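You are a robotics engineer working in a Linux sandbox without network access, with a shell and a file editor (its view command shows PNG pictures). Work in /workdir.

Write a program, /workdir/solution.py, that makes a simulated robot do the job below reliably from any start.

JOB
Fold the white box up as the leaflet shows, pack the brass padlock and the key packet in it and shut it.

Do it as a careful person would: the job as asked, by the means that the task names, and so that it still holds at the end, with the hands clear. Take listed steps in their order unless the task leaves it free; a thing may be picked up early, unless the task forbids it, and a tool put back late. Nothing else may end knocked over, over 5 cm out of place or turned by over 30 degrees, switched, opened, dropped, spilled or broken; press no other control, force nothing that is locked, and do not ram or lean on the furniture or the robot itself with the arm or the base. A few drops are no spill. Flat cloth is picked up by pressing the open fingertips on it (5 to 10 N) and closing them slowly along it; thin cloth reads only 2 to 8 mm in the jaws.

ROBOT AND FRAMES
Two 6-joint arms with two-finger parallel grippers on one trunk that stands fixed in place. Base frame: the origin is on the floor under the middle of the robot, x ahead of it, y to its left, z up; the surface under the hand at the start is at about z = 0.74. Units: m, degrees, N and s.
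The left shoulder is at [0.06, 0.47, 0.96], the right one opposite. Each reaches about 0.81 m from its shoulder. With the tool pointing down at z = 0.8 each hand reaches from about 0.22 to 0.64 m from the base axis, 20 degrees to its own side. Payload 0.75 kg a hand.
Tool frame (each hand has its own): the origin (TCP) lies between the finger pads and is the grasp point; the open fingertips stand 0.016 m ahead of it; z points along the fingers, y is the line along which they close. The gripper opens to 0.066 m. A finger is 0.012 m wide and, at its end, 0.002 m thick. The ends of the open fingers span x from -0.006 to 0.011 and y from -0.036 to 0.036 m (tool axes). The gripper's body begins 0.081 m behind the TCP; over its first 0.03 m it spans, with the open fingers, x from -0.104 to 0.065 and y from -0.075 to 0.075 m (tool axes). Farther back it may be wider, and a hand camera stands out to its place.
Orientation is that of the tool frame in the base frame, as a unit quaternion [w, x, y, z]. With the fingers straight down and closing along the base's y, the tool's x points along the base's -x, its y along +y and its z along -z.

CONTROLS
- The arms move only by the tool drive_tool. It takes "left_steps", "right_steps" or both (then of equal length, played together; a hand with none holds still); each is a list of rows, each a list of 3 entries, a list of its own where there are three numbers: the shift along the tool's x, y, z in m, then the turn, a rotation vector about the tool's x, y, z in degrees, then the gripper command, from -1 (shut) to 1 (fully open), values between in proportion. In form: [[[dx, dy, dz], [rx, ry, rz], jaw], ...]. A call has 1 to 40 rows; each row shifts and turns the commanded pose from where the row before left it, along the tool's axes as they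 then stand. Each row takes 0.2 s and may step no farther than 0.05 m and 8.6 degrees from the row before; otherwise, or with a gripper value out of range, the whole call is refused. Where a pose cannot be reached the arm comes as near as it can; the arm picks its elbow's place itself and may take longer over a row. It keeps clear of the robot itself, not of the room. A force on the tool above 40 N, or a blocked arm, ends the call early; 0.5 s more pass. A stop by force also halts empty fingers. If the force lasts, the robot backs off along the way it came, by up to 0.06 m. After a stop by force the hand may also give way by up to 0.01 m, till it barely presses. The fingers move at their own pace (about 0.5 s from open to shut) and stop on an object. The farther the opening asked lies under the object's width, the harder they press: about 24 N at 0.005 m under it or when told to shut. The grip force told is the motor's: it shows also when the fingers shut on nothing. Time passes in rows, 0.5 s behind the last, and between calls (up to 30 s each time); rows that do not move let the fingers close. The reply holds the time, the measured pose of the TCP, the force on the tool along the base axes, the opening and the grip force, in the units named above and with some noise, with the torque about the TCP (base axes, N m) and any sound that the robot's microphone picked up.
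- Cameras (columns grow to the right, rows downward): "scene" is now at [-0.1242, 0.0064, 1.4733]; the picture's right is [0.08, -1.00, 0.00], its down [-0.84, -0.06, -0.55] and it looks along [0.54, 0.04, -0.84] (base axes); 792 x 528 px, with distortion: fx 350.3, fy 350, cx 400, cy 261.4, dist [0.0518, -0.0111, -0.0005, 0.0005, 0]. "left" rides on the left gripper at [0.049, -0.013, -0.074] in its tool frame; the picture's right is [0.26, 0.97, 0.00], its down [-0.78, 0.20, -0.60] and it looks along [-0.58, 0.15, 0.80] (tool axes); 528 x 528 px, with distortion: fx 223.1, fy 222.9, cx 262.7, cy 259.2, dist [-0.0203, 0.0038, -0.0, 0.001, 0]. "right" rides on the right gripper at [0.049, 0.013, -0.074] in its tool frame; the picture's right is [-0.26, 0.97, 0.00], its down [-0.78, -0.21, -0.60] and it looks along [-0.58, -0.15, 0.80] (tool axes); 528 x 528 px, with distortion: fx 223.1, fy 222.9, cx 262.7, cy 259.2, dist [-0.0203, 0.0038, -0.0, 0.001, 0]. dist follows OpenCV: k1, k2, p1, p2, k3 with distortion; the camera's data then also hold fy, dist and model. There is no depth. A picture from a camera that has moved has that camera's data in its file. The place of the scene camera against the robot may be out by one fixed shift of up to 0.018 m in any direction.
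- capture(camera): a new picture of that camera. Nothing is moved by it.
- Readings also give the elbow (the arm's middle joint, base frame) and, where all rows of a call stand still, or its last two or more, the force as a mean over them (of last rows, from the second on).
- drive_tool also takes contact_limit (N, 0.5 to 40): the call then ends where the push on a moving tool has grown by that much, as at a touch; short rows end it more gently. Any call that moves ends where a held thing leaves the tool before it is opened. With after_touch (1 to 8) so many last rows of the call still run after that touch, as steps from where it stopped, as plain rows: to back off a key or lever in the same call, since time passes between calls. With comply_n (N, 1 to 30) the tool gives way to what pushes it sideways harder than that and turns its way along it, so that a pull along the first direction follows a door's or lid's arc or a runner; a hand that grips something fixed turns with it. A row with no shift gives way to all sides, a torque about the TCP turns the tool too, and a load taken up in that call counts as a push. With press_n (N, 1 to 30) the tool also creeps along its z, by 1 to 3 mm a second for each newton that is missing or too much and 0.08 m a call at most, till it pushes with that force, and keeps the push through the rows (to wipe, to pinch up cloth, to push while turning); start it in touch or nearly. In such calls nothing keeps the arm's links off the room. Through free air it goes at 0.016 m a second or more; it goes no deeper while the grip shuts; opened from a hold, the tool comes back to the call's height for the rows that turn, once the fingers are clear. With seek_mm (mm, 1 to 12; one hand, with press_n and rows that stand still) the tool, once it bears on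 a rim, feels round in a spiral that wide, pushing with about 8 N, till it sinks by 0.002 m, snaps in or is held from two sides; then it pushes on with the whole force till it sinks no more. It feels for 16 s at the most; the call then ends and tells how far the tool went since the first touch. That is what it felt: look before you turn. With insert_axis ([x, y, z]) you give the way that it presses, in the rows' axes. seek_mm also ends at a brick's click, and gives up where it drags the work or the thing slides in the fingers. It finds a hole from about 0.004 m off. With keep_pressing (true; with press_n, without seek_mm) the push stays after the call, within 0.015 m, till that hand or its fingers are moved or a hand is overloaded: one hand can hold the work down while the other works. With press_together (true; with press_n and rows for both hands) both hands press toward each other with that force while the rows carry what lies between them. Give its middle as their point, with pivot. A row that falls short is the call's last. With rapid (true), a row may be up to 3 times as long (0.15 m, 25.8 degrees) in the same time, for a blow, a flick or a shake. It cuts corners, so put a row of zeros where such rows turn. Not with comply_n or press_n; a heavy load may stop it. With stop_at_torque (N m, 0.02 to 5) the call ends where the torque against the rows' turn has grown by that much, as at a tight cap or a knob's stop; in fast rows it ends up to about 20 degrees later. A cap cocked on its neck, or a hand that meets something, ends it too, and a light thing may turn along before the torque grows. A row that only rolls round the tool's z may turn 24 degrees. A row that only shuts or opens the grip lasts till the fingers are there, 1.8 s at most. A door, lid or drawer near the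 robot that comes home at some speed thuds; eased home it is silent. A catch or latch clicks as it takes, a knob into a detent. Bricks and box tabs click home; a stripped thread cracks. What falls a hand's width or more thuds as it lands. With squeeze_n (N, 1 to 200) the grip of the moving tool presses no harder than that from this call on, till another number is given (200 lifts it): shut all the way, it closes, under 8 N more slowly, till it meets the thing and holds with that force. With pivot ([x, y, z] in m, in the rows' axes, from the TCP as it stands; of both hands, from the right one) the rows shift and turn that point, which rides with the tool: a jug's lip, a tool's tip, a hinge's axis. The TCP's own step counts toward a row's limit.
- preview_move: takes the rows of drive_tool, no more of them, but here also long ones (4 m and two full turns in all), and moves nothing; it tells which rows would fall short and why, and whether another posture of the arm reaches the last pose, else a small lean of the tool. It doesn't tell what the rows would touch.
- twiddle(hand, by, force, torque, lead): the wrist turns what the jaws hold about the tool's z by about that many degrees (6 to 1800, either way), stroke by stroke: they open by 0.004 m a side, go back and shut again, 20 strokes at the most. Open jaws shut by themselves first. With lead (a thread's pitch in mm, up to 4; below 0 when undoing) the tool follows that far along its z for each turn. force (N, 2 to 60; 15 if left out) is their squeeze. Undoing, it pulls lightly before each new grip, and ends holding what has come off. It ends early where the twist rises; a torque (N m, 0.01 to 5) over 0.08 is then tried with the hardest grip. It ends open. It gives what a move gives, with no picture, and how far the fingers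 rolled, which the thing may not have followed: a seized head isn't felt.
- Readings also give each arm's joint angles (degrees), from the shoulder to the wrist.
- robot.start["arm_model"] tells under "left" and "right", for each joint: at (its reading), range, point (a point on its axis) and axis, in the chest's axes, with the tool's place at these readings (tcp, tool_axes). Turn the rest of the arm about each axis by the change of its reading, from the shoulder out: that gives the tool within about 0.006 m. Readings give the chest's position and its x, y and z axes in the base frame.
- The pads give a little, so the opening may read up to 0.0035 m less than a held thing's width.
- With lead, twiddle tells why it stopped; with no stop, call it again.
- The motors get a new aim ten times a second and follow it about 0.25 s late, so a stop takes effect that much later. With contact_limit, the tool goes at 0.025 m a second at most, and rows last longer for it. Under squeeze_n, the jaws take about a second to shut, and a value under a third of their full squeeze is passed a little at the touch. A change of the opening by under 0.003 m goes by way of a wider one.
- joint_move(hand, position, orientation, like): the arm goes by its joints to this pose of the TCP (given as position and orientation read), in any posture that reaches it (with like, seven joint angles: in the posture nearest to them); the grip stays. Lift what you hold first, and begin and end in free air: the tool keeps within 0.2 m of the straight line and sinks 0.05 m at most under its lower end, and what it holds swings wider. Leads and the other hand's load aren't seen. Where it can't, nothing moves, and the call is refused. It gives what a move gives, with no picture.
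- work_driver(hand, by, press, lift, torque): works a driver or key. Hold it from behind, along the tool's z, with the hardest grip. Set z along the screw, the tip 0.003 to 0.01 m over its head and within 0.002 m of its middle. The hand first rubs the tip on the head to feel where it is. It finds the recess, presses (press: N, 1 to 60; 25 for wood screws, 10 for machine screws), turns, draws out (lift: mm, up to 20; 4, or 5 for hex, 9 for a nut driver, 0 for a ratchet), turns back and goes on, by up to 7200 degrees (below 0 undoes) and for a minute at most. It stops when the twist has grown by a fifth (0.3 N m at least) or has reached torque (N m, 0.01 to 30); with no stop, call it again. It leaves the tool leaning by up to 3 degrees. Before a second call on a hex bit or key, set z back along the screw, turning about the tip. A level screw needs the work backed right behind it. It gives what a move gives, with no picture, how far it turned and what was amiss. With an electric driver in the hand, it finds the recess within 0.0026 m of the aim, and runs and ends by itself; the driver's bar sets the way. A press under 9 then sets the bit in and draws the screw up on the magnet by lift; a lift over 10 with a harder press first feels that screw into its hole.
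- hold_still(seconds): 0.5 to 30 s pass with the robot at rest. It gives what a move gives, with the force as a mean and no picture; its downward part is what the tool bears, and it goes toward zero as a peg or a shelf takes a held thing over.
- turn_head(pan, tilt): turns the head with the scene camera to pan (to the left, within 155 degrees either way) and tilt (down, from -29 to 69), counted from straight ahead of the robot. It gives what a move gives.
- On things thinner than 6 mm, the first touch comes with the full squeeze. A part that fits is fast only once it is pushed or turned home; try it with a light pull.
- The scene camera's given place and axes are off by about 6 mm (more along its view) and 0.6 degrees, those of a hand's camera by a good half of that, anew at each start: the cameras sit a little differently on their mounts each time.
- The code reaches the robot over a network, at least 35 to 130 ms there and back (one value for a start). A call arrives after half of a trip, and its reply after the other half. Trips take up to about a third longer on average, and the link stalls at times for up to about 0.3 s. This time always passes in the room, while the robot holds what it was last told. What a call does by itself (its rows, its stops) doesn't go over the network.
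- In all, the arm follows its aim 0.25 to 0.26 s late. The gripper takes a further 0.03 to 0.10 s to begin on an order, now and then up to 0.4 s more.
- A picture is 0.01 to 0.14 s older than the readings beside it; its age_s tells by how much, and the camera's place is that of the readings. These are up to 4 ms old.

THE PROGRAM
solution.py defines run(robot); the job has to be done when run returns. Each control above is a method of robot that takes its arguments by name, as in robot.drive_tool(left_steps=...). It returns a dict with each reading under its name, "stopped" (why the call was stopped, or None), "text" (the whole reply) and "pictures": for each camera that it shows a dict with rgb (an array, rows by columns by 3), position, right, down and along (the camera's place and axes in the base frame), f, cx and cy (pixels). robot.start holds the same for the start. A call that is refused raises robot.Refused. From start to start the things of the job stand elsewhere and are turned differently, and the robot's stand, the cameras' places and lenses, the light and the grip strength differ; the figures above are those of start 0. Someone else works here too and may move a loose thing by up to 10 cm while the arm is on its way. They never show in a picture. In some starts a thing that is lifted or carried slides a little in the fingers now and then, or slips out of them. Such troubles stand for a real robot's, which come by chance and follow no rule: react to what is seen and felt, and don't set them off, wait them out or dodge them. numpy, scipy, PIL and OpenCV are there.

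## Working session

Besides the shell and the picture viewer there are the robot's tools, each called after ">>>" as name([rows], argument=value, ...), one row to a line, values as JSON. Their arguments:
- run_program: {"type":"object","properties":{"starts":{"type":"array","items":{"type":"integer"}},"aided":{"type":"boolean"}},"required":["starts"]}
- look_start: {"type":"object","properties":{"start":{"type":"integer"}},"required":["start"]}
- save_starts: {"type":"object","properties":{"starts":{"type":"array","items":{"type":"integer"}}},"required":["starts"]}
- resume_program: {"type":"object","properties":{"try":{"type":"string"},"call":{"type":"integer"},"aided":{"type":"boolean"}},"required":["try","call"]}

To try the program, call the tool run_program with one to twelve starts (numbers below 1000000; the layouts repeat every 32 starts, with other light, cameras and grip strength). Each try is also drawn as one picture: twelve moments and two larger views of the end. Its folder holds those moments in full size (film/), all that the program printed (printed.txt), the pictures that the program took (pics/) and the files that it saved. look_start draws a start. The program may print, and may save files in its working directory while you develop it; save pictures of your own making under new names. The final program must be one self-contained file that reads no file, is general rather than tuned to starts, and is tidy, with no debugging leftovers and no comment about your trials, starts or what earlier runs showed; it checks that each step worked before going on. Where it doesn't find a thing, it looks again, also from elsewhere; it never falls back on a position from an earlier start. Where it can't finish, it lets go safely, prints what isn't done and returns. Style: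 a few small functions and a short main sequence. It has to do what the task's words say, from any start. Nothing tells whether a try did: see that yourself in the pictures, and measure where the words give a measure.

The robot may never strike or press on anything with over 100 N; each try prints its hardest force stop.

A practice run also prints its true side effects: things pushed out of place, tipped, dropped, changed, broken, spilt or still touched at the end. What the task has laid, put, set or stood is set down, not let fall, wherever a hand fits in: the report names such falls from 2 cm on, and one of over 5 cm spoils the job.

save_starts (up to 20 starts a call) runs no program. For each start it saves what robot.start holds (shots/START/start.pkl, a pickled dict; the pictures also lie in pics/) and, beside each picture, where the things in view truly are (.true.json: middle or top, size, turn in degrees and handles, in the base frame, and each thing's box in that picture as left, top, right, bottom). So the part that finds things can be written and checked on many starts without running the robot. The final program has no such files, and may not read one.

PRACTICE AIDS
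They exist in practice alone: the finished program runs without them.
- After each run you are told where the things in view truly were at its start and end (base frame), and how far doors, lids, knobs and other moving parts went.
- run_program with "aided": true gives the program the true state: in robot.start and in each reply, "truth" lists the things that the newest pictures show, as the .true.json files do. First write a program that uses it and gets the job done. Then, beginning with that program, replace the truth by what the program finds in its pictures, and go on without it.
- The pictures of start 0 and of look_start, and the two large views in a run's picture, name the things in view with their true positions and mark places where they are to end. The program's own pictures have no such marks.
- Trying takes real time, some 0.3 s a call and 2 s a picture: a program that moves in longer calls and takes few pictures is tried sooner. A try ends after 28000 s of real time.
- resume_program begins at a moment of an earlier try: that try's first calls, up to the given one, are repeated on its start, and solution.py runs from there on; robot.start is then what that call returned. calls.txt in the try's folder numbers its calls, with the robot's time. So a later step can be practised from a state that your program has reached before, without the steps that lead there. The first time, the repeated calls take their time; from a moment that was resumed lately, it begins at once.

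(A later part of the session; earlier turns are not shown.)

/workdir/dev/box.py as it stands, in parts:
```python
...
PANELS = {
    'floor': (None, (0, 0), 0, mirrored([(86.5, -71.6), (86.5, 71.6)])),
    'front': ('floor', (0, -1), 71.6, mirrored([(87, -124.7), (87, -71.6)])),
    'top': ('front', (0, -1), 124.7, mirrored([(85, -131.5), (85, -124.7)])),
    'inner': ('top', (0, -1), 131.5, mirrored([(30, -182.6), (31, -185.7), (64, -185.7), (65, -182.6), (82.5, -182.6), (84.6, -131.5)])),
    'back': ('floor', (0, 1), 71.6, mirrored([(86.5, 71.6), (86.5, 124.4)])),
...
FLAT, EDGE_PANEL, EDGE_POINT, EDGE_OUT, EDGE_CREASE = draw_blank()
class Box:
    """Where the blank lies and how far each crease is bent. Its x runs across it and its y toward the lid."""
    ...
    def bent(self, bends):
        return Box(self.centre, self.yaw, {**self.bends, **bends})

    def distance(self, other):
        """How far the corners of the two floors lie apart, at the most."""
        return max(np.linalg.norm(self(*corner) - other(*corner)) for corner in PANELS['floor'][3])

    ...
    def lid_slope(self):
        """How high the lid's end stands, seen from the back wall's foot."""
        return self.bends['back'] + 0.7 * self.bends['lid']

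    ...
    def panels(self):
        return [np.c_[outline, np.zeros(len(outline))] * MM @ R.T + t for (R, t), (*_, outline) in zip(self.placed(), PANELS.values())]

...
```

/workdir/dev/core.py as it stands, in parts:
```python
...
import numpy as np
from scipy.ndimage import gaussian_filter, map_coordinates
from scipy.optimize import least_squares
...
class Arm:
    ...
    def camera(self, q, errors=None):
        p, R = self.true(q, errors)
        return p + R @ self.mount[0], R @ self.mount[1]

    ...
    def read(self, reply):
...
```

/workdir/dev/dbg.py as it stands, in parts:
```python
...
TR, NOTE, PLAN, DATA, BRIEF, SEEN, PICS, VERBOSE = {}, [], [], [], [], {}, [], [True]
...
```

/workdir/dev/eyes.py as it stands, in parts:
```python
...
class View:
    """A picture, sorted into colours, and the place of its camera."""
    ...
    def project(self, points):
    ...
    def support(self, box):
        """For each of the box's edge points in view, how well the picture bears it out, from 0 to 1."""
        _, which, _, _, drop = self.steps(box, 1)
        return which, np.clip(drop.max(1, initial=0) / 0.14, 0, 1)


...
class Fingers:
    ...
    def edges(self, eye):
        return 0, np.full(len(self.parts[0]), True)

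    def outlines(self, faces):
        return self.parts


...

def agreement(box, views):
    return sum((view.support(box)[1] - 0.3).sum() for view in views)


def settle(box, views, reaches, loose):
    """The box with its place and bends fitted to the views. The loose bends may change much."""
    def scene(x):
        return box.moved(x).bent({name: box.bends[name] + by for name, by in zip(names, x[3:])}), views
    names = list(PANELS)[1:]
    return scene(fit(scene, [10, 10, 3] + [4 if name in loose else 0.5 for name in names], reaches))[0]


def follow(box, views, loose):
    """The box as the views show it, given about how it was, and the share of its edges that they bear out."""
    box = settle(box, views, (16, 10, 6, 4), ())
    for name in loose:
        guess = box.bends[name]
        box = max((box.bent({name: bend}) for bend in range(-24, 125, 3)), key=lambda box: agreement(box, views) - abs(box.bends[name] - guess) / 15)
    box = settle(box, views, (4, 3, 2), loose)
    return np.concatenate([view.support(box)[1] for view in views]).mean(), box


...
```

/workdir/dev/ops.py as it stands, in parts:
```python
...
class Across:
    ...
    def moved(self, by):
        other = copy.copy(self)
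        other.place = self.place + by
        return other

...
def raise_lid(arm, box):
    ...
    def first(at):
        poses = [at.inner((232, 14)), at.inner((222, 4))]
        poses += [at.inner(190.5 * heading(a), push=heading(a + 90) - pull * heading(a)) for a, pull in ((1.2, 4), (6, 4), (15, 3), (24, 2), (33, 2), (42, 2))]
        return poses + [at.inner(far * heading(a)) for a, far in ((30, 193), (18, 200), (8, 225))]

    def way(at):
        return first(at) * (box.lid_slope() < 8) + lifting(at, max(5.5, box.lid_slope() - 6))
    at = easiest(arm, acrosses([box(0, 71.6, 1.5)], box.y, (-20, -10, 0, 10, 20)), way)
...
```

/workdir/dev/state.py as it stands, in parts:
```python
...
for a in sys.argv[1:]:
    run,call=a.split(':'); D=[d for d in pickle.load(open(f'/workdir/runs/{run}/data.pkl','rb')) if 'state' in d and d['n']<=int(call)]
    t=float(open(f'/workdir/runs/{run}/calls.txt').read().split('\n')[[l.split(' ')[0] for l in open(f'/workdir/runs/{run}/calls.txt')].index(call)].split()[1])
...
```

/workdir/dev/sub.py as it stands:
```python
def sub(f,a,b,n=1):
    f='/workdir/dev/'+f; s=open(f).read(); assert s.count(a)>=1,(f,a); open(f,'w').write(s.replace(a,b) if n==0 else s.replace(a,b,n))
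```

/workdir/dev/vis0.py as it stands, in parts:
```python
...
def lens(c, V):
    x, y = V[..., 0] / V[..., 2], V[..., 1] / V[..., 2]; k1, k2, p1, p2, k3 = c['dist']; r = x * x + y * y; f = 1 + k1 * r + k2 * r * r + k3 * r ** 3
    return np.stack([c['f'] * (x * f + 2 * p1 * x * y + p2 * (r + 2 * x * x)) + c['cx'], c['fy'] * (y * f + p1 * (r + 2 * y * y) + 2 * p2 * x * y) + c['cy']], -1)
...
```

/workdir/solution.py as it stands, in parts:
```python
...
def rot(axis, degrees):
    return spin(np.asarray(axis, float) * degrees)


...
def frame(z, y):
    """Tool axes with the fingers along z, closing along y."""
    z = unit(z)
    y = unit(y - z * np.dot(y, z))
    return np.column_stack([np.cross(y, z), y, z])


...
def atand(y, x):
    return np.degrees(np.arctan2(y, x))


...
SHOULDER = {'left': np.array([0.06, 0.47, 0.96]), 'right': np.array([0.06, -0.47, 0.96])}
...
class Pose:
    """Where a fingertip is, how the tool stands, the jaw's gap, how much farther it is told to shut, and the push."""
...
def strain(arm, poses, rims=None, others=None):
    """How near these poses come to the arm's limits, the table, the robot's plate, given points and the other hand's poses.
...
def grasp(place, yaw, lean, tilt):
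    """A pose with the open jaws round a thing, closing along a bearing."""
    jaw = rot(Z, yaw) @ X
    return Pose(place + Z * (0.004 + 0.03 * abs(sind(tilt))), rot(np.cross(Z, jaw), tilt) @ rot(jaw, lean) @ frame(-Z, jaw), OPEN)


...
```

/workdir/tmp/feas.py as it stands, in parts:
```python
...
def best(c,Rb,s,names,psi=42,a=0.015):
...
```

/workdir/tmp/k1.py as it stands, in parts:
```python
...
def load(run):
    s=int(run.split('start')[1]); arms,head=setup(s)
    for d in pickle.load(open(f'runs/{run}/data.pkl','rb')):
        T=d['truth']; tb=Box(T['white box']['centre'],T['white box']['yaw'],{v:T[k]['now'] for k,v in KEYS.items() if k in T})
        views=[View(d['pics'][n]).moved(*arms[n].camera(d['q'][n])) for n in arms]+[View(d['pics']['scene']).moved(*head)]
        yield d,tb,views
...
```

```bash
cd /workdir && for s in 10 6 28; do echo "== $s"; grep -v '^  found\|^  File\|^    \|Traceback' runs/076_start$s/log.txt | cut -c1-200; done
```

```text
== 10
  ! 72.8 right hand out of reach, approached as far as the arm can: row 3 (row 3: joint 6 at its end (1 is at the shoul
  TROUBLE travel the arms were stopped: out of reach t73 box 364 -126 343  -
ready [(10, np.float64(1.7)), (9, np.float64(3.1))] t92 box 364 -126 343  [ 0.7 -2.4] room 235 545 290
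  grip l e[2 1 1] r[0 0 0] F[-4  4  4] g39.4/27
  grip r e[2 2 4] r[0 0 0] F[-3 -7  5] g33.8/27
  grip l e[-1 -1  0] r[0 0 0] F[0 0 7] g42.6/27
  grip r e[1 0 2] r[0 0 0] F[-2 -4  6] g42.4/27
look#121 0.99 t212 box 364 -126 343  d[-1  0] -0.4  r0.87
look#128 0.99 t225 box 363 -14 342  d[1 0] -0.1  
raise_side ('side', 1)
  off 0 1st(-2 R=22) 2nd(-4 R=35) R=136 rf=-3 rb=-3 [-27.  26.] held R=159 rf=-65 rb=-71 [-32.  19.] F[10.  9. 19.]
look#148 0.82 t274 box 358 -12 341  d[0 0] -0.9 R=94(+30) rf=-36(+127) rb=-40(+43) 
look#156 0.71 t290 box 402 -17 1  d[1 0] -0.9 R=90(+35) rf=-36(+127) rb=-40(+42) l0.88
raise_side ('side', -1)
  off 0 1st(-1 L=19) 2nd(-5 L=30) L=140 lf=-9 lb=-9 [-32.  25.] held L=155 lf=-60 lb=-60 [-36.  20.] F[-2.  0. 18.]
look#174 0.70 t337 box 400 -12 2  d[0 0] -1.0 R=90(+36) L=92(-1) rf=-36(+127) lf=-32(+2) rb=-40(+41) lb=-32(+1) 
look#182 0.72 t356 box 388 -19 1  d[-1  0] -1.1 R=90(+36) L=90(+1) rf=-36(+127) rb=-40(+40) 
fold_ear ('ear', 1, 1)
  pinched t374 box 387 -20 1  rb=160 l e[0 2 0] r[0 0 0] F[-7  5  2] g17.9/0
look#194 0.70 t384 box 387 -20 1  d[0 0] -0.6 R=90(+36) rf=-36(+127) rb=93(-13) 
fold_ear ('ear', 1, 1)
  pinched t405 box 386 -19 1  rb=164 l e[0 2 1] r[0 0 0] F[-9  7  3] g15.0/1
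look#206 0.71 t414 box 386 -18 1  d[0 0] -0.4 R=90(+37) rf=-36(+127) rb=97(-14) 
fold_ear ('ear', 1, 1)
  pinched t435 box 386 -17 2  rb=164 l e[1 1 1] r[0 0 0] F[-6  6  3] g14.3/0
look#218 0.70 t445 box 386 -17 2  d[0 0] -0.7 R=91(+36) rf=-36(+127) rb=98(-17) 
fold_ear ('ear', 1, 1)
  pinched t466 box 386 -16 3  rb=164 l e[0 1 1] r[1 0 0] F[-8  6  3] g15.2/0
look#230 0.70 t476 box 386 -15 2  d[0 0] -0.2 R=91(+37) rf=-36(+127) rb=98(-11) 
fold_ear ('ear', -1, 1)
  pinched t497 box 388 -18 1  lb=162 l e[ 2 -2  2] r[0 0 1] F[0 2 1] g17.5/0
look#242 0.67 t506 box 388 -18 1  d[0 0] -0.2 R=91(+37) rf=-36(+127) rb=98(-11) lb=93(+2) l0.92[-0.5  0.8  0.2 -0.8  0.9 -5.1  0.8]
fold_ear ('ear', -1, -1)
  pinched t525 box 390 -16 2  lf=160 r e[ 2 -1  0] r[0 0 0] F[0 0 3] g17.1/1
look#254 0.67 t534 box 390 -17 2  d[0 0] -0.4 R=91(+37) rf=-36(+127) lf=92(+1) rb=98(-11) 
front
  off -0 1st(-2 T=18 I=17) 2nd(-6 T=28 I=19) T=41 [32. 41.] held - [32. 41.] F[-10. -15.   6.]
  creased  T=18 I=7 r e[ 3 -2  0] r[-1  0 -1] F[-6 -2  4] g0.0/21
  over  R=84 rf=-52 F=87 T=78 I=17 r e[ 2 -1  3] r[0 0 0] F[-10 -14   8] g44.2/4
  down  rf=-54 lf=90 T=96 I=40 r e[4 0 1] r[ 0 -1  0] F[ -8 -11   7] g44.2/4
  tight t574 box 390 -17 2 tilt2 R=77 rf=-45 F=90 T=70 I=108 B=2 r e[2 1 0] r[ 0 -1  0] F[ 11  12 -12] g11.0/13
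  sq200  F=90 T=70 I=110 r e[2 0 0] r[ 0 -1  0] F[13 14 -9] g8.3/22
  sq5  F=90 T=70 I=110 r e[2 0 0] r[ 0 -1  0] F[ 9 10 -8] g9.0/6
  sq5 t580 box 390 -17 2 tilt1 F=90 T=78 I=103 r e[3 0 3] r[ 0 -1  0] F[ 1  2 10] g9.0/6
  sq3  F=90 T=79 I=102 r e[2 0 1] r[ 0 -1  0] F[2 3 8] g9.3/3
  ! 585.4 heard: click, click
  pressed t589 box 389 -18 1 tilt1 F=89 T=88 I=91 r e[ 1 -1 -1] r[0 0 0] F[ 2  2 -5] g0.3/20
look#283 0.73 t592 box 386 -14 1 tilt1 d[1 0] -0.3 R=80(+48) rf=-49(+140) lf=90(+3) rb=98(-11) F=89(-3) T=88(+0) I=91(+1) 
look#291 0.72 t607 box 355 -114 1 tilt1 d[1 1] -0.2 R=80(+48) rf=-53(+144) rb=98(-11) 
crease_wing ('wing', 1)
  off 1 1st(-1 rw=28) 2nd(-5 rw=38) rw=160 [-31.  12.] held rw=163 [-32.  11.] F[ 6. -6.  2.]
look#306 0.74 t643 box 352 -121 2 tilt1 d[1 1] -0.4 R=80(+48) rf=-53(+144) rb=98(-11) rw=96(-2) 
look#314 0.77 t655 box 401 -118 1  d[0 1] -0.0 R=88(+40) rf=-66(+157) rb=98(-11) 
crease_wing ('wing', -1)
  off -2 1st(-1 lw=19) 2nd(-12 lw=4) off -2 1st(-2 lw=25) 2nd(-5 lw=37) lw=156 [-30.  12.] held - [-30.  12.] F[-5.  2.  5.]
look#333 0.77 t706 box 396 -125 1  d[0 1] -0.6 R=88(+40) rf=-66(+157) rb=98(-11) lw=92(-1) r0.93[ 0.3  0.7  0.   0.5 -3.2 -1.1  0.9  0.9]
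look#341 0.76 t718 box 389 -121 0  d[0 0] -1.0 R=88(+40) rf=-66(+157) rb=98(-11) 
crease_flap flap
  off 0 1st(-1 flap=16) 2nd(-2 flap=29) flap=115 [-15.  32.] held - [-15.  32.] F[-3. 11.  7.]
look#354 0.75 t747 box 385 -129 0  d[0 1] -0.7 R=88(+40) rf=-66(+157) rb=98(-11) flap=61(-1) 
look#362 0.76 t761 box 385 -30 0  d[1 1] -0.4 R=88(+40) rf=-66(+157) rb=98(-12) 
raise_lid back
TypeError: can't multiply sequence by non-int of type 'numpy.bool'

CRASH t761 box 385 -30 0 
== 6
  ! 65.0 right hand out of reach, approached as far as the arm can: row 24 (row 24: joint 6 at its end (1 is at the sho
  TROUBLE travel the arms were stopped: out of reach t65 box 529 -231 167  -
ready [(10, np.float64(1.9)), (9, np.float64(2.0))] t104 box 529 -231 167  [ 0.5 -0. ] room 340 740 295
  grip l e[0 0 0] r[0 0 0] F[-2  1  2] g39.7/22
  ! 142.4 stopped in row 10 (left hand): the held thing left the tool; the commanded pose is now the measured one
  TROUBLE fetch the arms were stopped: stopped in row 10 (left hand): the held thing left the tool; the co t142 box 529 -231 167  -
  grip l e[ 1 -2  3] r[0 0 0] F[-4  2  6] g39.4/20
  grip l e[-1  0  1] r[0 0 0] F[0 0 6] g42.7/21
look#109 0.99 t202 box 529 -231 167  d[-1  0] 0.5  
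look#116 0.99 t215 box 527 -129 169  d[0 1] 0.4  
look#123 0.99 t228 box 522 -20 168  d[-2  0] 0.3  
raise_side ('side', 1)
  off -1 1st(-1 R=15) 2nd(-23 R=0) off -2 1st(-1 R=14) 2nd(-3 R=26) R=136 rf=-31 rb=-2 [-27.  25.] held R=151 rf=-51 rb=-44 [-28.  18.] F[ 5.  7. 22.]
look#147 0.93 t294 box 517 -15 170  d[-2  0] 0.6 R=89(-1) rf=-27(+0) rb=-21(+0) 
look#155 0.96 t309 box 420 -26 180  d[-2  0] -0.1  
raise_side ('side', -1)
  off 1 1st(-2 L=23) 2nd(-5 L=33) L=135 [-29.  28.] held L=151 lf=-47 lb=-41 [-30.  17.] F[ 6.  3. 17.]
look#175 0.93 t356 box 414 -22 179  d[-1  0] 0.1 L=90(-0) lf=-24(-0) lb=-21(+0) r1.07[ 1.1  1.   0.2  0.2 -3.9 -2.5  0.1  0.4]
look#183 0.95 t372 box 431 -26 180  d[-1  0] 0.5  
fold_ear ('ear', 1, 1)
  pinched t389 box 434 -23 182  rb=160 r e[ 3 -1  0] r[0 0 0] F[1 0 2] g17.8/0
look#195 0.93 t398 box 434 -23 182  d[-2  0] -0.1 rb=92(+0) 
fold_ear ('ear', 1, -1)
  pinched t417 box 434 -25 181  rf=161 l e[-1  1 -1] r[0 0 0] F[-1  2  0] g15.2/0
look#207 0.92 t425 box 434 -25 181  d[-2  0] 0.1 rf=92(+0) 
fold_ear ('ear', -1, 1)
  pinched t444 box 433 -26 180  lb=161 r e[-1 -2 -2] r[0 0 0] F[-8 -6  4] g20.9/0
look#219 0.90 t452 box 433 -26 180  d[-1  0] 0.1 lb=90(+1) l0.95[ 1.   0.7  0.  -0.6 -5.6 -3.7  0.6]
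fold_ear ('ear', -1, -1)
  pinched t471 box 434 -26 181  lf=160 l e[ 0  2 -1] r[1 0 0] F[-7  7  2] g17.3/0
look#231 0.88 t480 box 434 -26 181  d[-1  0] -0.2 lf=92(-1) l0.90[ 0.9  0.6  0.1 -1.  -5.4 -3.8  0.7]
front
  off 1 1st(-1 T=16 I=16) 2nd(-3 T=22 I=19) T=29 I=26 [36. 40.] held - [36. 40.] F[-11.  20.   8.]
  creased t509 box 435 -25 180  T=12 I=10 l e[1 0 0] r[1 0 0] F[-7  4  6] g0.0/16
  over t516 box 436 -25 180  rf=101 lf=101 F=91 T=68 I=26 l e[ 0 -1  3] r[0 0 0] F[-10  17   8] g44.8/3
  down t519 box 436 -26 180  R=91 rf=93 lf=93 T=98 I=39 l e[3 0 2] r[-1  0  0] F[-3  7 10] g44.1/5
  tight t520 box 435 -24 181 tilt1 rf=90 lf=90 F=89 T=74 I=97 l e[ 1 -2 -1] r[ 0 -1  0] F[ 7 -7 -2] g16.1/13
  sq200 t522 box 435 -25 181 tilt1 F=90 T=70 I=110 l e[ 2  2 -1] r[0 0 0] F[ 8 -8 -2] g8.4/18
  sq5 t523 box 436 -25 181 tilt1 F=90 T=71 I=109 l e[ 2  2 -1] r[0 0 0] F[ 1 -2 -1] g8.7/5
  ! 524.9 heard: click, click
  sq5 t525 box 436 -24 181  F=90 T=80 I=100 l e[2 2 1] r[0 0 0] F[-6 10 11] g9.5/6
  sq3  F=90 T=81 I=100 l e[ 1  2 -2] r[0 0 0] F[-5  6  7] g9.5/2
  pressed  F=90 T=95 I=84 l e[ 0  0 -1] r[0 0 0] F[ 1 -2 -6] g0.3/15
look#260 0.93 t538 box 433 -27 181  d[-2 -1] 0.1 lf=90(+2) F=90(-1) T=95(-7) I=84(+8) l0.87
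look#268 0.86 t551 box 419 119 179  d[-2 -1] 0.4 T=95(-7) I=84(+7) 
crease_wing ('wing', -1)
  off 1 1st(-1 lw=25) 2nd(-4 lw=34) lw=159 [-28.  11.] held lw=166 [-29.  10.] F[5. 1. 1.]
look#283 0.83 t586 box 417 128 178  d[-2 -1] 0.3 T=95(-7) I=84(+7) lw=97(-1) 
look#291 0.82 t600 box 501 120 179  d[-2  0] -0.4 T=95(-7) I=84(+7) 
crease_wing ('wing', 1)
  off -0 1st(-1 rw=14) 2nd(-15 rw=0) off -1 1st(-1 rw=13) 2nd(-14 rw=0) off -1 1st(-1 rw=13) 2nd(-2 rw=23) rw=159 [-25.  10.] held rw=161 [-27.  10.] F[-11.  -5.   6.]
look#314 0.79 t665 box 497 129 178  d[-2 -1] 0.6 T=95(-7) I=85(+7) rw=94(-1) 
look#322 0.83 t678 box 443 121 180  d[-2 -1] -0.3 T=95(-7) I=85(+7) 
crease_flap flap
  off 1 1st(-1 flap=18) 2nd(-1 flap=27) flap=113 [-13.  32.] held - [-13.  32.] F[ -4. -12.   5.]
look#335 0.81 t707 box 440 127 179  d[-2 -1] 0.1 T=95(-7) I=85(+7) flap=60(-0) 
look#343 0.92 t720 box 439 32 180  d[-2  0] 0.2 T=95(-8) I=85(+7) 
raise_lid back
TypeError: can't multiply sequence by non-int of type 'numpy.bool'

CRASH t720 box 439 32 180 
== 28
ready [(10, np.float64(2.3)), (10, np.float64(1.8))] t88 box 458 -101 145  [-6.8 -1.9] room 295 660 290
  grip l e[0 1 0] r[0 0 0] F[-2  2  4] g39.3/33
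  grip l e[-1 -2  1] r[0 0 0] F[ 1 -1  4] g42.4/33
  grip l e[-2 -1 -1] r[0 0 0] F[-6  1  5] g42.1/33
look#113 0.99 t192 box 458 -101 145  d[-1  0] -0.3  
look#120 0.98 t203 box 466 -18 146  d[1 0] -0.2  
raise_side ('side', 1)
  off 0 1st(-1 R=17) 2nd(-5 R=3) - [-32.  20.] held - [-29.  14.] F[-11.  10.   3.]
look#134 0.99 t246 box 462 -23 146  d[1 1] -0.4 R=4(-1) l0.95[ 1.   0.5  0.2 -0.1 -1.7 -3.7 -0.8  0.5]
raise_side ('side', 1)
  off -1 1st(-3 R=21) 2nd(-3 R=33) R=139 rf=-7 rb=-7 [-30.  26.] held R=159 rf=-72 rb=-72 [-32.  17.] F[ 0.  0. 21.]
look#154 0.90 t297 box 459 -27 146  d[1 0] -0.8 R=95(-0) rf=-40(+6) rb=-40(+103) l0.95[ 1.   0.5  0.2 -0.1 -1.6 -3.7 -0.8  0.5]
look#162 0.91 t313 box 394 -21 180  d[0 0] -0.1 R=90(-0) rb=-40(+103) 
raise_side ('side', -1)
  off 1 1st(-1 L=27) 2nd(-6 L=37) L=136 lf=-2 lb=-2 [-29.  29.] held L=151 lf=-47 lb=-41 [-30.  17.] F[13.  8. 18.]
look#182 0.91 t360 box 388 -16 180  d[0 1] -0.6 L=90(-0) lf=-25(+0) rb=-40(+103) lb=-21(-0) 
fold_ear ('ear', 1, 1)
  pinched t380 box 390 -12 181  rb=158 r e[ 2 -3  2] r[0 0 0] F[-2 -2  2] g17.1/1
look#194 0.93 t389 box 390 -12 181  d[1 1] -0.8 rb=91(+0) 
fold_ear ('ear', 1, -1)
  pinched t408 box 395 -16 180  rf=158 l e[3 1 1] r[ 0 -1  0] F[ 2 -1  1] g17.2/0
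look#206 0.92 t417 box 395 -16 180  d[0 1] -0.8 rf=91(+2) l0.92[-0.6  0.7  0.2 -0.8  0.9 -7.5  0.8]
fold_ear ('ear', -1, 1)
  pinched t435 box 394 -16 179  lb=159 r e[ 0 -4  1] r[0 0 0] F[-12  -9   4] g17.3/0
look#218 0.90 t442 box 394 -16 179  d[1 1] -0.2 lb=91(+0) 
fold_ear ('ear', -1, -1)
  pinched  lf=160 l e[-2  1  1] r[0 0 0] F[-10   8   4] g17.5/1
look#230 0.90 t470 box 394 -16 179  d[0 1] -0.0 lf=92(+0) 
front
  off -1 1st(-2 T=18 I=15) 2nd(-3 T=23) T=39 I=17 [35. 41.] held - [35. 41.] F[-12.  18.   9.]
  creased t500 box 394 -17 179  T=17 I=4 l e[0 1 0] r[0 0 0] F[-5  2  6] g0.1/23
  over  F=90 T=79 I=14 l e[-2 -2  3] r[-1  0  0] F[-7 12  6] g43.7/2
  down  T=98 I=39 l e[-1 -2  0] r[0 0 0] F[-5 10  8] g43.7/3
  tight t511 box 395 -17 179 tilt1 lf=90 T=70 I=110 l e[ 0 -1  0] r[0 0 0] F[ 12 -17 -10] g8.3/22
  sq200  F=90 T=70 I=110 l e[ 0 -1 -1] r[-1  0  0] F[ 10 -14 -10] g8.2/22
  sq5  F=90 T=70 I=110 l e[ 0 -1 -1] r[0 0 0] F[ 7 -9 -8] g8.2/22
  sq5 t516 box 395 -16 179  F=90 T=71 I=109 l e[-1 -1  4] r[0 0 0] F[-3  1 13] g8.2/23
  sq3  F=90 T=71 I=109 l e[-1 -1  4] r[0 0 0] F[-4  2 14] g8.2/22
  pressed  F=90 T=70 I=108 l e[-2  1  0] r[0 0 0] F[ 0 -2 -6] g0.1/24
look#259 0.90 t529 box 393 -19 180  d[0 1] -0.9 lf=90(+2) F=90(-0) T=70(+1) I=108(-86) l0.86
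FAILED the front wall's tabs would not click home t529 box 393 -19 180  R=90 L=90 rf=90 lf=90 rb=90 lb=91 F=90 T=70 I=108 
```

```bash
cd /workdir && cat tmp/k1.py; ls runs/076_start4/pics | tail -8; cat runs/076_start4/pics/$(ls runs/076_start4/pics | tail -2 | head -1) | head -c 600; echo; tail -5 runs/076_start4/calls.txt | cut -c1-200; python3 -c "
import pickle
s=pickle.load(open('shots/0/start.pkl','rb'))
for n in ('left','right'): print([j['range'] for j in s['arm_model'][n]['joints']] if 'joints' in s['arm_model'][n] else s['arm_model'][n])
"; du -sh runs; df -h . | tail -1
```

```text
import pickle,json,time,sys,glob
for f in ('core','calib_old','box','eyes','ops','bench'): exec(open(f'dev/{f}.py').read())
np.set_printoptions(suppress=True,linewidth=200,precision=1); NOTE=[]
KEYS = dict(R=('side', 1), L=('side', -1), rf=('ear', 1, -1), lf=('ear', -1, -1), rb=('ear', 1, 1), lb=('ear', -1, 1), F='front', T='top', I='inner', B='back', lid='lid', flap='flap', rw=('wing', 1), lw=('wing', -1))
class Rb: pass
ARMS={}
def setup(s):
    if s in ARMS: return ARMS[s]
    r=Rb(); r.start=pickle.load(open(f'shots/{s}/start.pkl','rb')); log=pickle.load(open(f'runs/013_start{s}/log.pkl','rb'))
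    b=[t for t in log[0]['truth'] if t['name']=='white box'][0]; tb=Box(b['centre'],b['yaw']); arms={}
    for n in ('left','right'):
        arm=arms[n]=Arm(r,n); arm.mount=find_mount(arm,[View(e['pic']) for e in log if e['cam']==n]); arm.errors=np.array(CAL[s,n])
    v=View(log[0]['pic']); sup,box=find_blank(v); v=v.nudged(np.r_[(tb.centre-box.centre)*1000,0,0,0]); x=fit(lambda x:(tb,[v.nudged(x)]),(15,15,15,1,1,1),(8,5,3,2,2)); v=v.nudged(x)
    ARMS[s]=arms,(v.place,v.axes); return ARMS[s]
def draw(v,pic,box):
    im=pic['rgb'][...,::-1].copy(); k=1
    if im.shape[1]>600: k=3; im=cv2.resize(im,None,fx=3,fy=3,interpolation=cv2.INTER_CUBIC)
    w,sup=v.support(box); px=v.project(box.outlines(box.edges(v.place)[0])[0][w])
    for p,s in zip(px,sup): cv2.circle(im,tuple(np.int32((p+.5)*k-.5)),1,(0,int(255*s),int(255*(1-s))),-1)
    if k==3: c=np.int32(v.project(box(0,50))*3); im=cv2.getRectSubPix(im,(528,528),tuple(map(float,c)))
    return im
def load(run):
    s=int(run.split('start')[1]); arms,head=setup(s)
    for d in pickle.load(open(f'runs/{run}/data.pkl','rb')):
        T=d['truth']; tb=Box(T['white box']['centre'],T['white box']['yaw'],{v:T[k]['now'] for k,v in KEYS.items() if k in T})
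        views=[View(d['pics'][n]).moved(*arms[n].camera(d['q'][n])) for n in arms]+[View(d['pics']['scene']).moved(*head)]
        yield d,tb,views
if __name__=='__main__':
  tiles=[]; rng=np.random.default_rng(0)
  LOOSE={'R':['R'],'L':['L'],'ears':['R','L','rf','lf','rb','lb'],'front':['F'],'rw':['rw'],'lw':['lw'],'flap':['flap'],'lid':['B','lid'],'shut':['B','lid']}
  for run in sys.argv[1:]:
    for d,tb,views in load(run):
        loose=[KEYS[k] for k in LOOSE.get(d['tag'],[])]
        g=tb.moved(rng.normal(size=3)*(6,6,2)).bent({k:v+rng.normal()*(10 if k in loose else 2) for k,v in tb.bends.items() if k!='floor'})
        t0=time.time(); sup,b=follow(g,views,loose)
        print(run,d['tag'],'%.2f'%sup,(b.centre-tb.centre)[:2]*1000,'%.1f'%(b.yaw-tb.yaw),' '.join('%s %.0f(%+.0f)'%(k,tb.bends[v],b.bends[v]-tb.bends[v]) for k,v in KEYS.items() if abs(b.bends[v]-tb.bends[v])>2 or v in loose),'%.1fs'%(time.time()-t0))
        tiles.append(np.hstack([draw(v,d['pics'][n],b) for v,n in zip(views,('left','right','scene'))]))
  pickle.dump(tiles,open('tmp/tiles.pkl','wb'))
225_right.json
225_right.png
253_scene.json
253_scene.png
254_left.json
254_left.png
255_right.json
255_right.png
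{"position": [0.3971, -0.2077, 0.9597], "right": [-0.9595, 0.2309, 0.1609], "down": [0.2395, 0.3698, 0.8977], "along": [0.1478, 0.9, -0.4102], "f": 223.1, "cx": 262.7, "cy": 259.2, "fy": 222.9, "dist": [-0.0203, 0.0038, -0.0, 0.001, 0], "model": "radial", "age_s": 0.027}
219 458.8 s joint_move
220 461.7 s drive_tool
221 461.8 s capture
222 462.1 s capture
223 462.3 s capture
{'at': [40.5, 6.83, 0.0, 86.83, 0.01, 87.2, 40.31], 'range': [[-175.0, 175.0], [-104.0, 70.0], [0.0, 0.0], [2.0, 178.0], [-175.0, 175.0], [-105.0, 126.0], [-175.0, 175.0]], 'point': [[0.06, 0.47, -0.048], [0.06, 0.47, 0.0], [0.06, 0.47, 0.0], [0.1321, 0.4084, 0.2908], [0.2838, 0.2788, 0.278], [0.3597, 0.214, 0.2717], [0.3585, 0.215, 0.1669]], 'axis': [[0.0, 0.0, -1.0], [0.6494, 0.7604, 0.0], [0.0, 0.0, 0.0], [0.6494, 0.7604, 0.0], [-0.7589, 0.6481, 0.0638], [0.6494, 0.7604, -0.0001], [0.0114, -0.0096, 0.9999]], 'slides': [False, False, False, False, False, False, False], 'tcp': [0.3575, 0.2159, 0.0719], 'tool_axes': [[-0.9999, 0.0025, 0.0107], [0.0026, 1.0, 0.0096], [-0.0106, 0.0096, -0.9999]]}
{'at': [60.91, 18.64, 0.0, 61.75, -0.05, 100.41, 60.65], 'range': [[-175.0, 175.0], [-104.0, 70.0], [0.0, 0.0], [2.0, 178.0], [-175.0, 175.0], [-105.0, 126.0], [-175.0, 175.0]], 'point': [[0.06, -0.47, -0.0481], [0.06, -0.47, 0.0], [0.06, -0.47, 0.0], [0.1341, -0.3369, 0.2652], [0.2299, -0.1646, 0.2986], [0.2779, -0.0784, 0.3153], [0.2772, -0.0797, 0.2105]], 'axis': [[0.0, 0.0, 1.0], [-0.8739, 0.4862, 0.0], [0.0, 0.0, 0.0], [-0.8739, 0.4862, 0.0], [0.4794, 0.8616, 0.1668], [-0.8738, 0.4863, -0.0009], [-0.0061, -0.0128, -0.9999]], 'slides': [False, False, False, False, False, False, False], 'tcp': [0.2767, -0.081, 0.1155], 'tool_axes': [[-1.0, -0.0035, 0.0054], [-0.0036, 0.9999, -0.0128], [-0.0053, -0.0128, -0.9999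]]}
1.3G	runs
/dev/vda        252G  2.9G   79G   4% /
```

```bash
cd /workdir && python3 - <<'E'
import sys; sys.path.insert(0,'/workdir/dev')
from sub import sub
sub('eyes.py','''def agreement(box, views):
    return sum((view.support(box)[1] - 0.3).sum() for view in views)
''','''def agreement(box, views, unknown=()):
    """How much of the box's edges the views bear out, leaving out the unknown panels."""
    counts = np.array([name not in unknown for name in PANELS])[EDGE_PANEL]
    return sum((support - 0.3) @ counts[which] for which, support in (view.support(box) for view in views))
''')
sub('eyes.py','''    box = settle(box, views, (16, 10, 6, 4), ())
    for name in loose:
        guess = box.bends[name]
        box = max((box.bent({name: bend}) for bend in range(-24, 125, 3)), key=lambda box: agreement(box, views) - abs(box.bends[name] - guess) / 15)
    box = settle(box, views, (4, 3, 2), loose)
    return np.concatenate([view.support(box)[1] for view in views]).mean(), box
''','''    boxes = [settle(box, views, (16, 10, 6, 4), ())]
    for i, name in enumerate(loose):
        peaks = []
        for each in boxes:
            row = [each.bent({name: bend}) for bend in range(-75 if 'ear' in name else -6, 118, 3)]
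            scores = np.array([agreement(b, views, loose[i + 1:]) - sum(abs(b.bends[n] - box.bends[n]) for n in loose) / 15 for b in row])
            peaks += [(scores[k], row[k]) for k in np.flatnonzero(scores == maximum_filter1d(scores, 7))]
        boxes = [each for _, each in sorted(peaks, key=lambda peak: -peak[0])[:2]]
    box = max((settle(each, views, (4, 3, 2), loose) for each in boxes), key=lambda each: agreement(each, views))
    return np.concatenate([view.support(box)[1] for view in views]).mean(), box
''')
sub('core.py',"import gaussian_filter, map_coordinates","import gaussian_filter, map_coordinates, maximum_filter1d")
sub('ops.py',"first(at) * (box.lid_slope() < 8)","first(at) * int(box.lid_slope() < 8)")
E
cat > tmp/k2.py <<'E'
import pickle,json,time,sys,glob,os
for f in ('core','box','eyes','ops','bench'): exec(open(f'/workdir/dev/{f}.py').read())
np.set_printoptions(suppress=True,linewidth=200,precision=1); NOTE=[]
KEYS = dict(R=('side', 1), L=('side', -1), rf=('ear', 1, -1), lf=('ear', -1, -1), rb=('ear', 1, 1), lb=('ear', -1, 1), F='front', T='top', I='inner', B='back', lid='lid', flap='flap', rw=('wing', 1), lw=('wing', -1))
def pic(run,n,cam):
    p=json.load(open(f'/workdir/runs/{run}/pics/{n:03d}_{cam}.json')); p['rgb']=cv2.imread(f'/workdir/runs/{run}/pics/{n:03d}_{cam}.png')[...,::-1].copy(); return p
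def draw(v,box,k=None):
    im=v.lens['rgb'][...,::-1].copy(); k=1
    if im.shape[1]>600: k=3; im=cv2.resize(im,None,fx=3,fy=3,interpolation=cv2.INTER_CUBIC)
    w,sup=v.support(box); px=v.project(box.outlines(box.edges(v.place)[0])[0][w])
    for p,s in zip(px,sup): cv2.circle(im,tuple(np.int32((p+.5)*k-.5)),1,(0,int(255*s),int(255*(1-s))),-1)
    if k==3: c=np.int32(v.project(box(0,50))*3); im=cv2.getRectSubPix(im,(528,528),tuple(map(float,c)))
    return im
def load(run,only=None):
    names={os.path.basename(f)[:-4] for f in glob.glob(f'/workdir/runs/{run}/pics/*.png')}
    tri=[n for n in range(1,2000) if {'%03d_scene'%n,'%03d_left'%(n+1),'%03d_right'%(n+2)}<=names]
    D=[d for d in pickle.load(open(f'/workdir/runs/{run}/data.pkl','rb')) if d['tag']=='look']; tri=tri[-len(D):] if D else []
    for d,n in zip(D,tri):
        if only and d['n'] not in only: continue
        T=d['truth']; st=d['state']
        tb=Box(np.array(T['white box']['centre'])+st['off'],T['white box']['yaw'],{v:T[k]['now'] for k,v in KEYS.items() if k in T}) if 'white box' in T else Box(*st['box'])
        def views(d=d,n=n,st=st):
            out=[View(pic(run,n,'scene')).moved(*st['rest']['head'])]
            for i,name in enumerate(('left','right')):
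                a=Arm.__new__(Arm); a.name=name; a.errors,a.mount=st['arms'][i]
                out.append(View(pic(run,n+1+i,name)).moved(*a.camera(d['q'][i])))
            return out
        yield d,tb,views
def one(run):
    prev=None; out=[]; rng=np.random.default_rng(0)
    for d,tb,views in load(run):
        if prev is not None:
            loose=[k for k in list(PANELS)[1:] if abs(tb.bends[k]-prev.bends[k])>12]
            if loose:
                V=views()
                for mode in (0,1):
                    g=tb.moved(rng.normal(size=3)*(4,4,1.5)).bent({**prev.bends,**({k:tb.bends[k]+rng.normal()*8 for k in loose} if mode==0 else {})})
                    t0=time.time(); sup,b=follow(g,V,loose)
                    bad=' '.join('%s %.0f(%+.0f)'%(k,tb.bends[v],b.bends[v]-tb.bends[v]) for k,v in KEYS.items() if abs(b.bends[v]-tb.bends[v])>4)
                    if bad or b.distance(tb)>.003: out.append('%s #%d m%d %.2f d%.1f %s %.1fs'%(run,d['n'],mode,sup,b.distance(tb)*1000,bad,time.time()-t0))
        prev=tb
    return '\n'.join(out)
if __name__=='__main__':
    from multiprocessing import Pool
    with Pool(2) as p:
        for o in p.imap(one,[os.path.basename(r) for a in sys.argv[1:] for r in glob.glob('/workdir/runs/'+a+'*')]):
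            if o: print(o,flush=True)
E
time OMP_NUM_THREADS=1 python3 tmp/k2.py 076
```

```text
076_start10 #283 m0 0.92 d3.3 T 88(-6) I 91(-77) 11.1s
076_start10 #283 m1 0.92 d3.5 T 88(-70) 9.6s
076_start10 #314 m0 0.92 d2.2 rf -66(+147) 2.7s
076_start10 #314 m1 0.90 d2.2 rf -66(-4) 2.9s
076_start23 #225 m0 0.96 d0.4 I 92(-84) 7.4s
076_start23 #225 m1 0.93 d0.9 F 90(+12) T 88(-93) I 92(+5) 8.0s
076_start6 #207 m1 0.92 d2.2 rf 92(-53) 3.5s
076_start6 #260 m0 0.94 d2.2 T 95(-11) I 84(-75) 7.5s
076_start6 #260 m1 0.93 d2.3 T 95(-13) I 84(-75) 7.0s
076_start6 #314 m0 0.76 d2.6 rw 94(+20) 2.7s
076_start6 #314 m1 0.76 d2.6 rw 94(+20) 2.1s
076_start28 #206 m1 0.92 d3.0  3.3s
076_start28 #259 m0 0.90 d2.6 T 70(+12) I 108(-98) 7.6s
076_start28 #259 m1 0.90 d2.3 T 70(+28) I 108(-117) 7.0s
076_start4 #223 m0 0.94 d0.5 T 35(+36) I 62(-42) 7.7s
076_start4 #223 m1 0.90 d0.7 T 35(+47) I 62(-50) 8.9s
real	4m9.093s
user	7m7.255s
sys	0m0.936s
```

```bash
cd /workdir && cat > tmp/k3.py <<'E'
import sys; sys.path.insert(0,'/workdir/tmp')
from k2 import *
rows=[]
for a in sys.argv[1:]:
    run,n=a.split(':')
    for d,tb,views in load(run,[int(n)]):
        V=views(); b=Box(*d['state']['box']); print([round(float(v.support(b)[1].mean()),2) for v in V])
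        rows.append(np.hstack([draw(v,b) for v in V]))
cv2.imwrite('/workdir/tmp/a.png',np.vstack(rows))
E
python3 tmp/k3.py 076_start6:314 076_start28:259
```

```text
[0.92, 0.91, 0.5]
[0.96, 0.83, 0.9]
```

View /workdir/tmp/a.png

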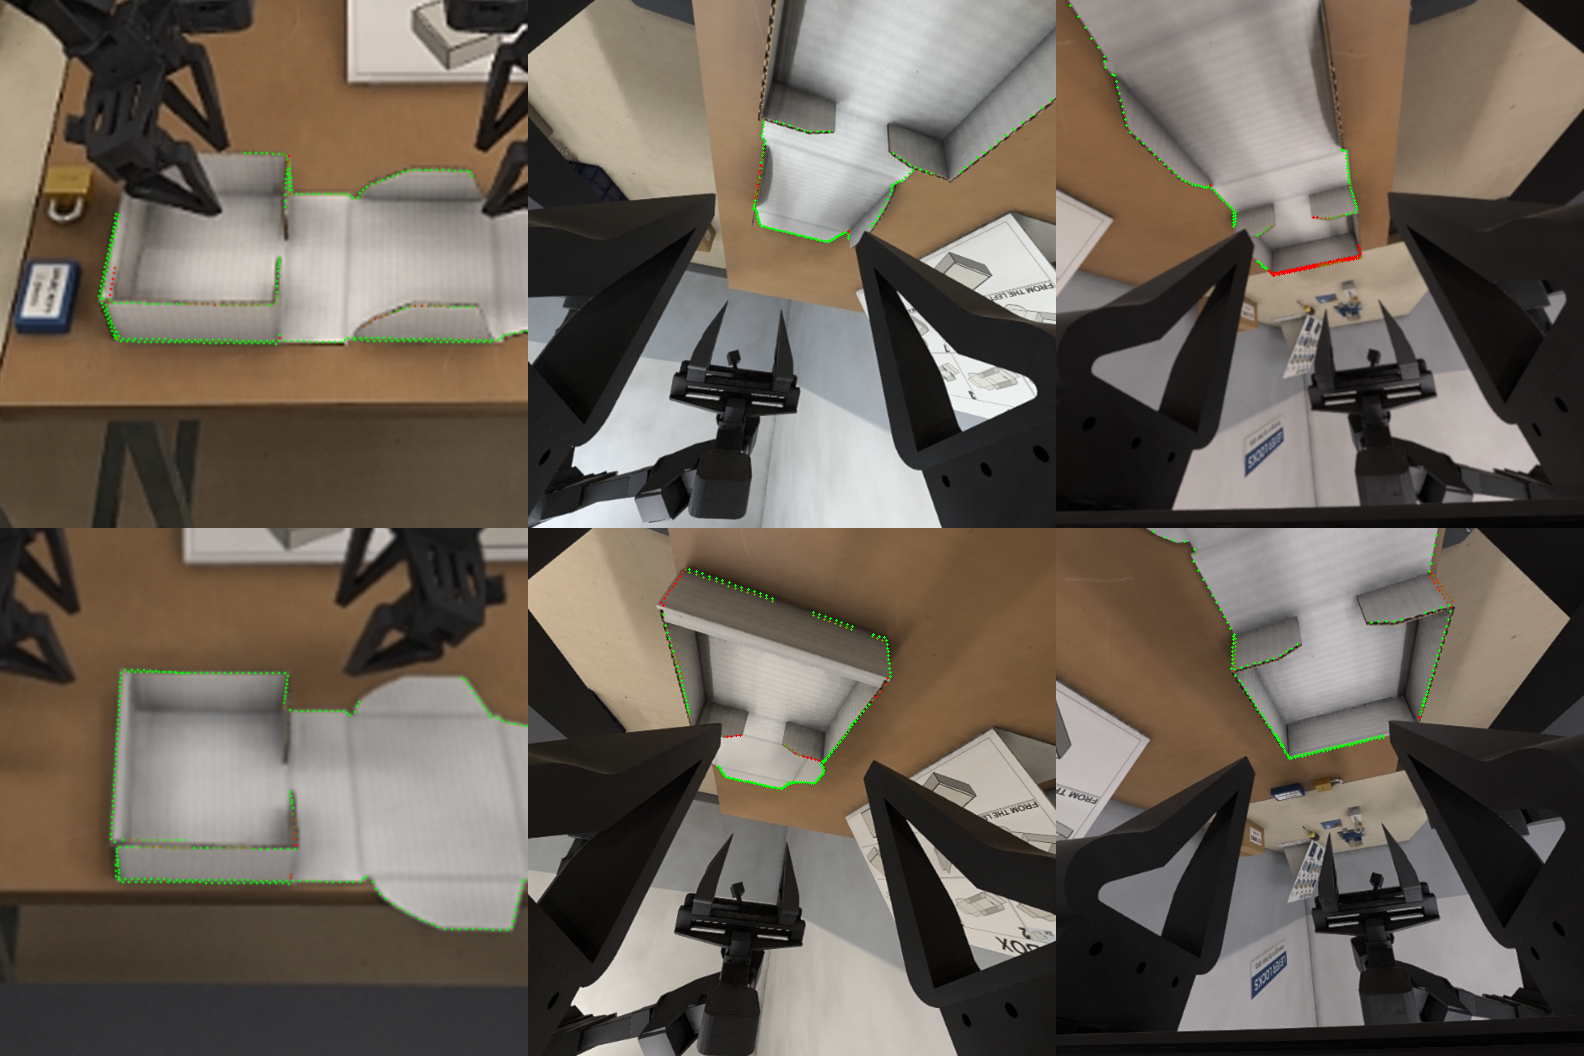

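```bash
cd /workdir && cat > tmp/r1.py <<'E'
import pickle,sys
exec(open('/workdir/solution.py').read())
ROOMS=pickle.load(open('/workdir/tmp/rooms.pkl','rb'))
class A: name='left'; leaflet=None; pose=Pose(Z,frame(-Z,Y))
for S in range(32):
    T=ROOMS[S]['T']; things={'padlock':[np.r_[(T['brass padlock']['centre']+rot(Z,T['brass padlock']['yaw'])@[0,-.016,0])[:2],.74],T['brass padlock']['yaw']],'packet':[np.r_[T['key packet']['centre'][:2],.74],T['key packet']['yaw']+90]}
    o=''
    for k,(p,yaw) in things.items():
        to=SHOULDER['left']-p; best=min((strain(A,[grasp(p,yaw+f,lean,0)]),lean) for f in (0,180) for lean in range(-45,46,9))
        b2=min((strain(A,[grasp(p,yaw+f+sk,lean,t)]),lean,sk,t) for f in (0,180) for lean in range(-45,46,9) for sk in (-15,0,15) for t in (-10,0,10))
        if best[0]>.8: o+=' %s %s dist %.0f axis-off %.0f square %.2f/%d  skew %s'%(k,(p[:2]*1000).round(),np.linalg.norm(to[:2])*1000,(atand(to[1],to[0])-yaw-90+180)%360-180,*best,np.round(b2,2).tolist())
    if o: print(S,o)
E
python3 tmp/r1.py
```

```text
3  packet [607. 177.] dist 621 axis-off 115 square 0.98/-45  skew [0.43, -45.0, -15.0, 10.0]
5  packet [601. 171.] dist 618 axis-off 121 square 0.82/-45  skew [0.3, -45.0, -15.0, 10.0]
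11  packet [581.  35.] dist 679 axis-off -81 square 9.00/-45  skew [9, -45, -15, -10]
17  padlock [684. 144.] dist 704 axis-off 81 square 9.00/-45  skew [9, -45, -15, -10]
18  packet [605. 136.] dist 639 axis-off 97 square 9.00/-45  skew [0.94, 36.0, -15.0, -10.0]
```

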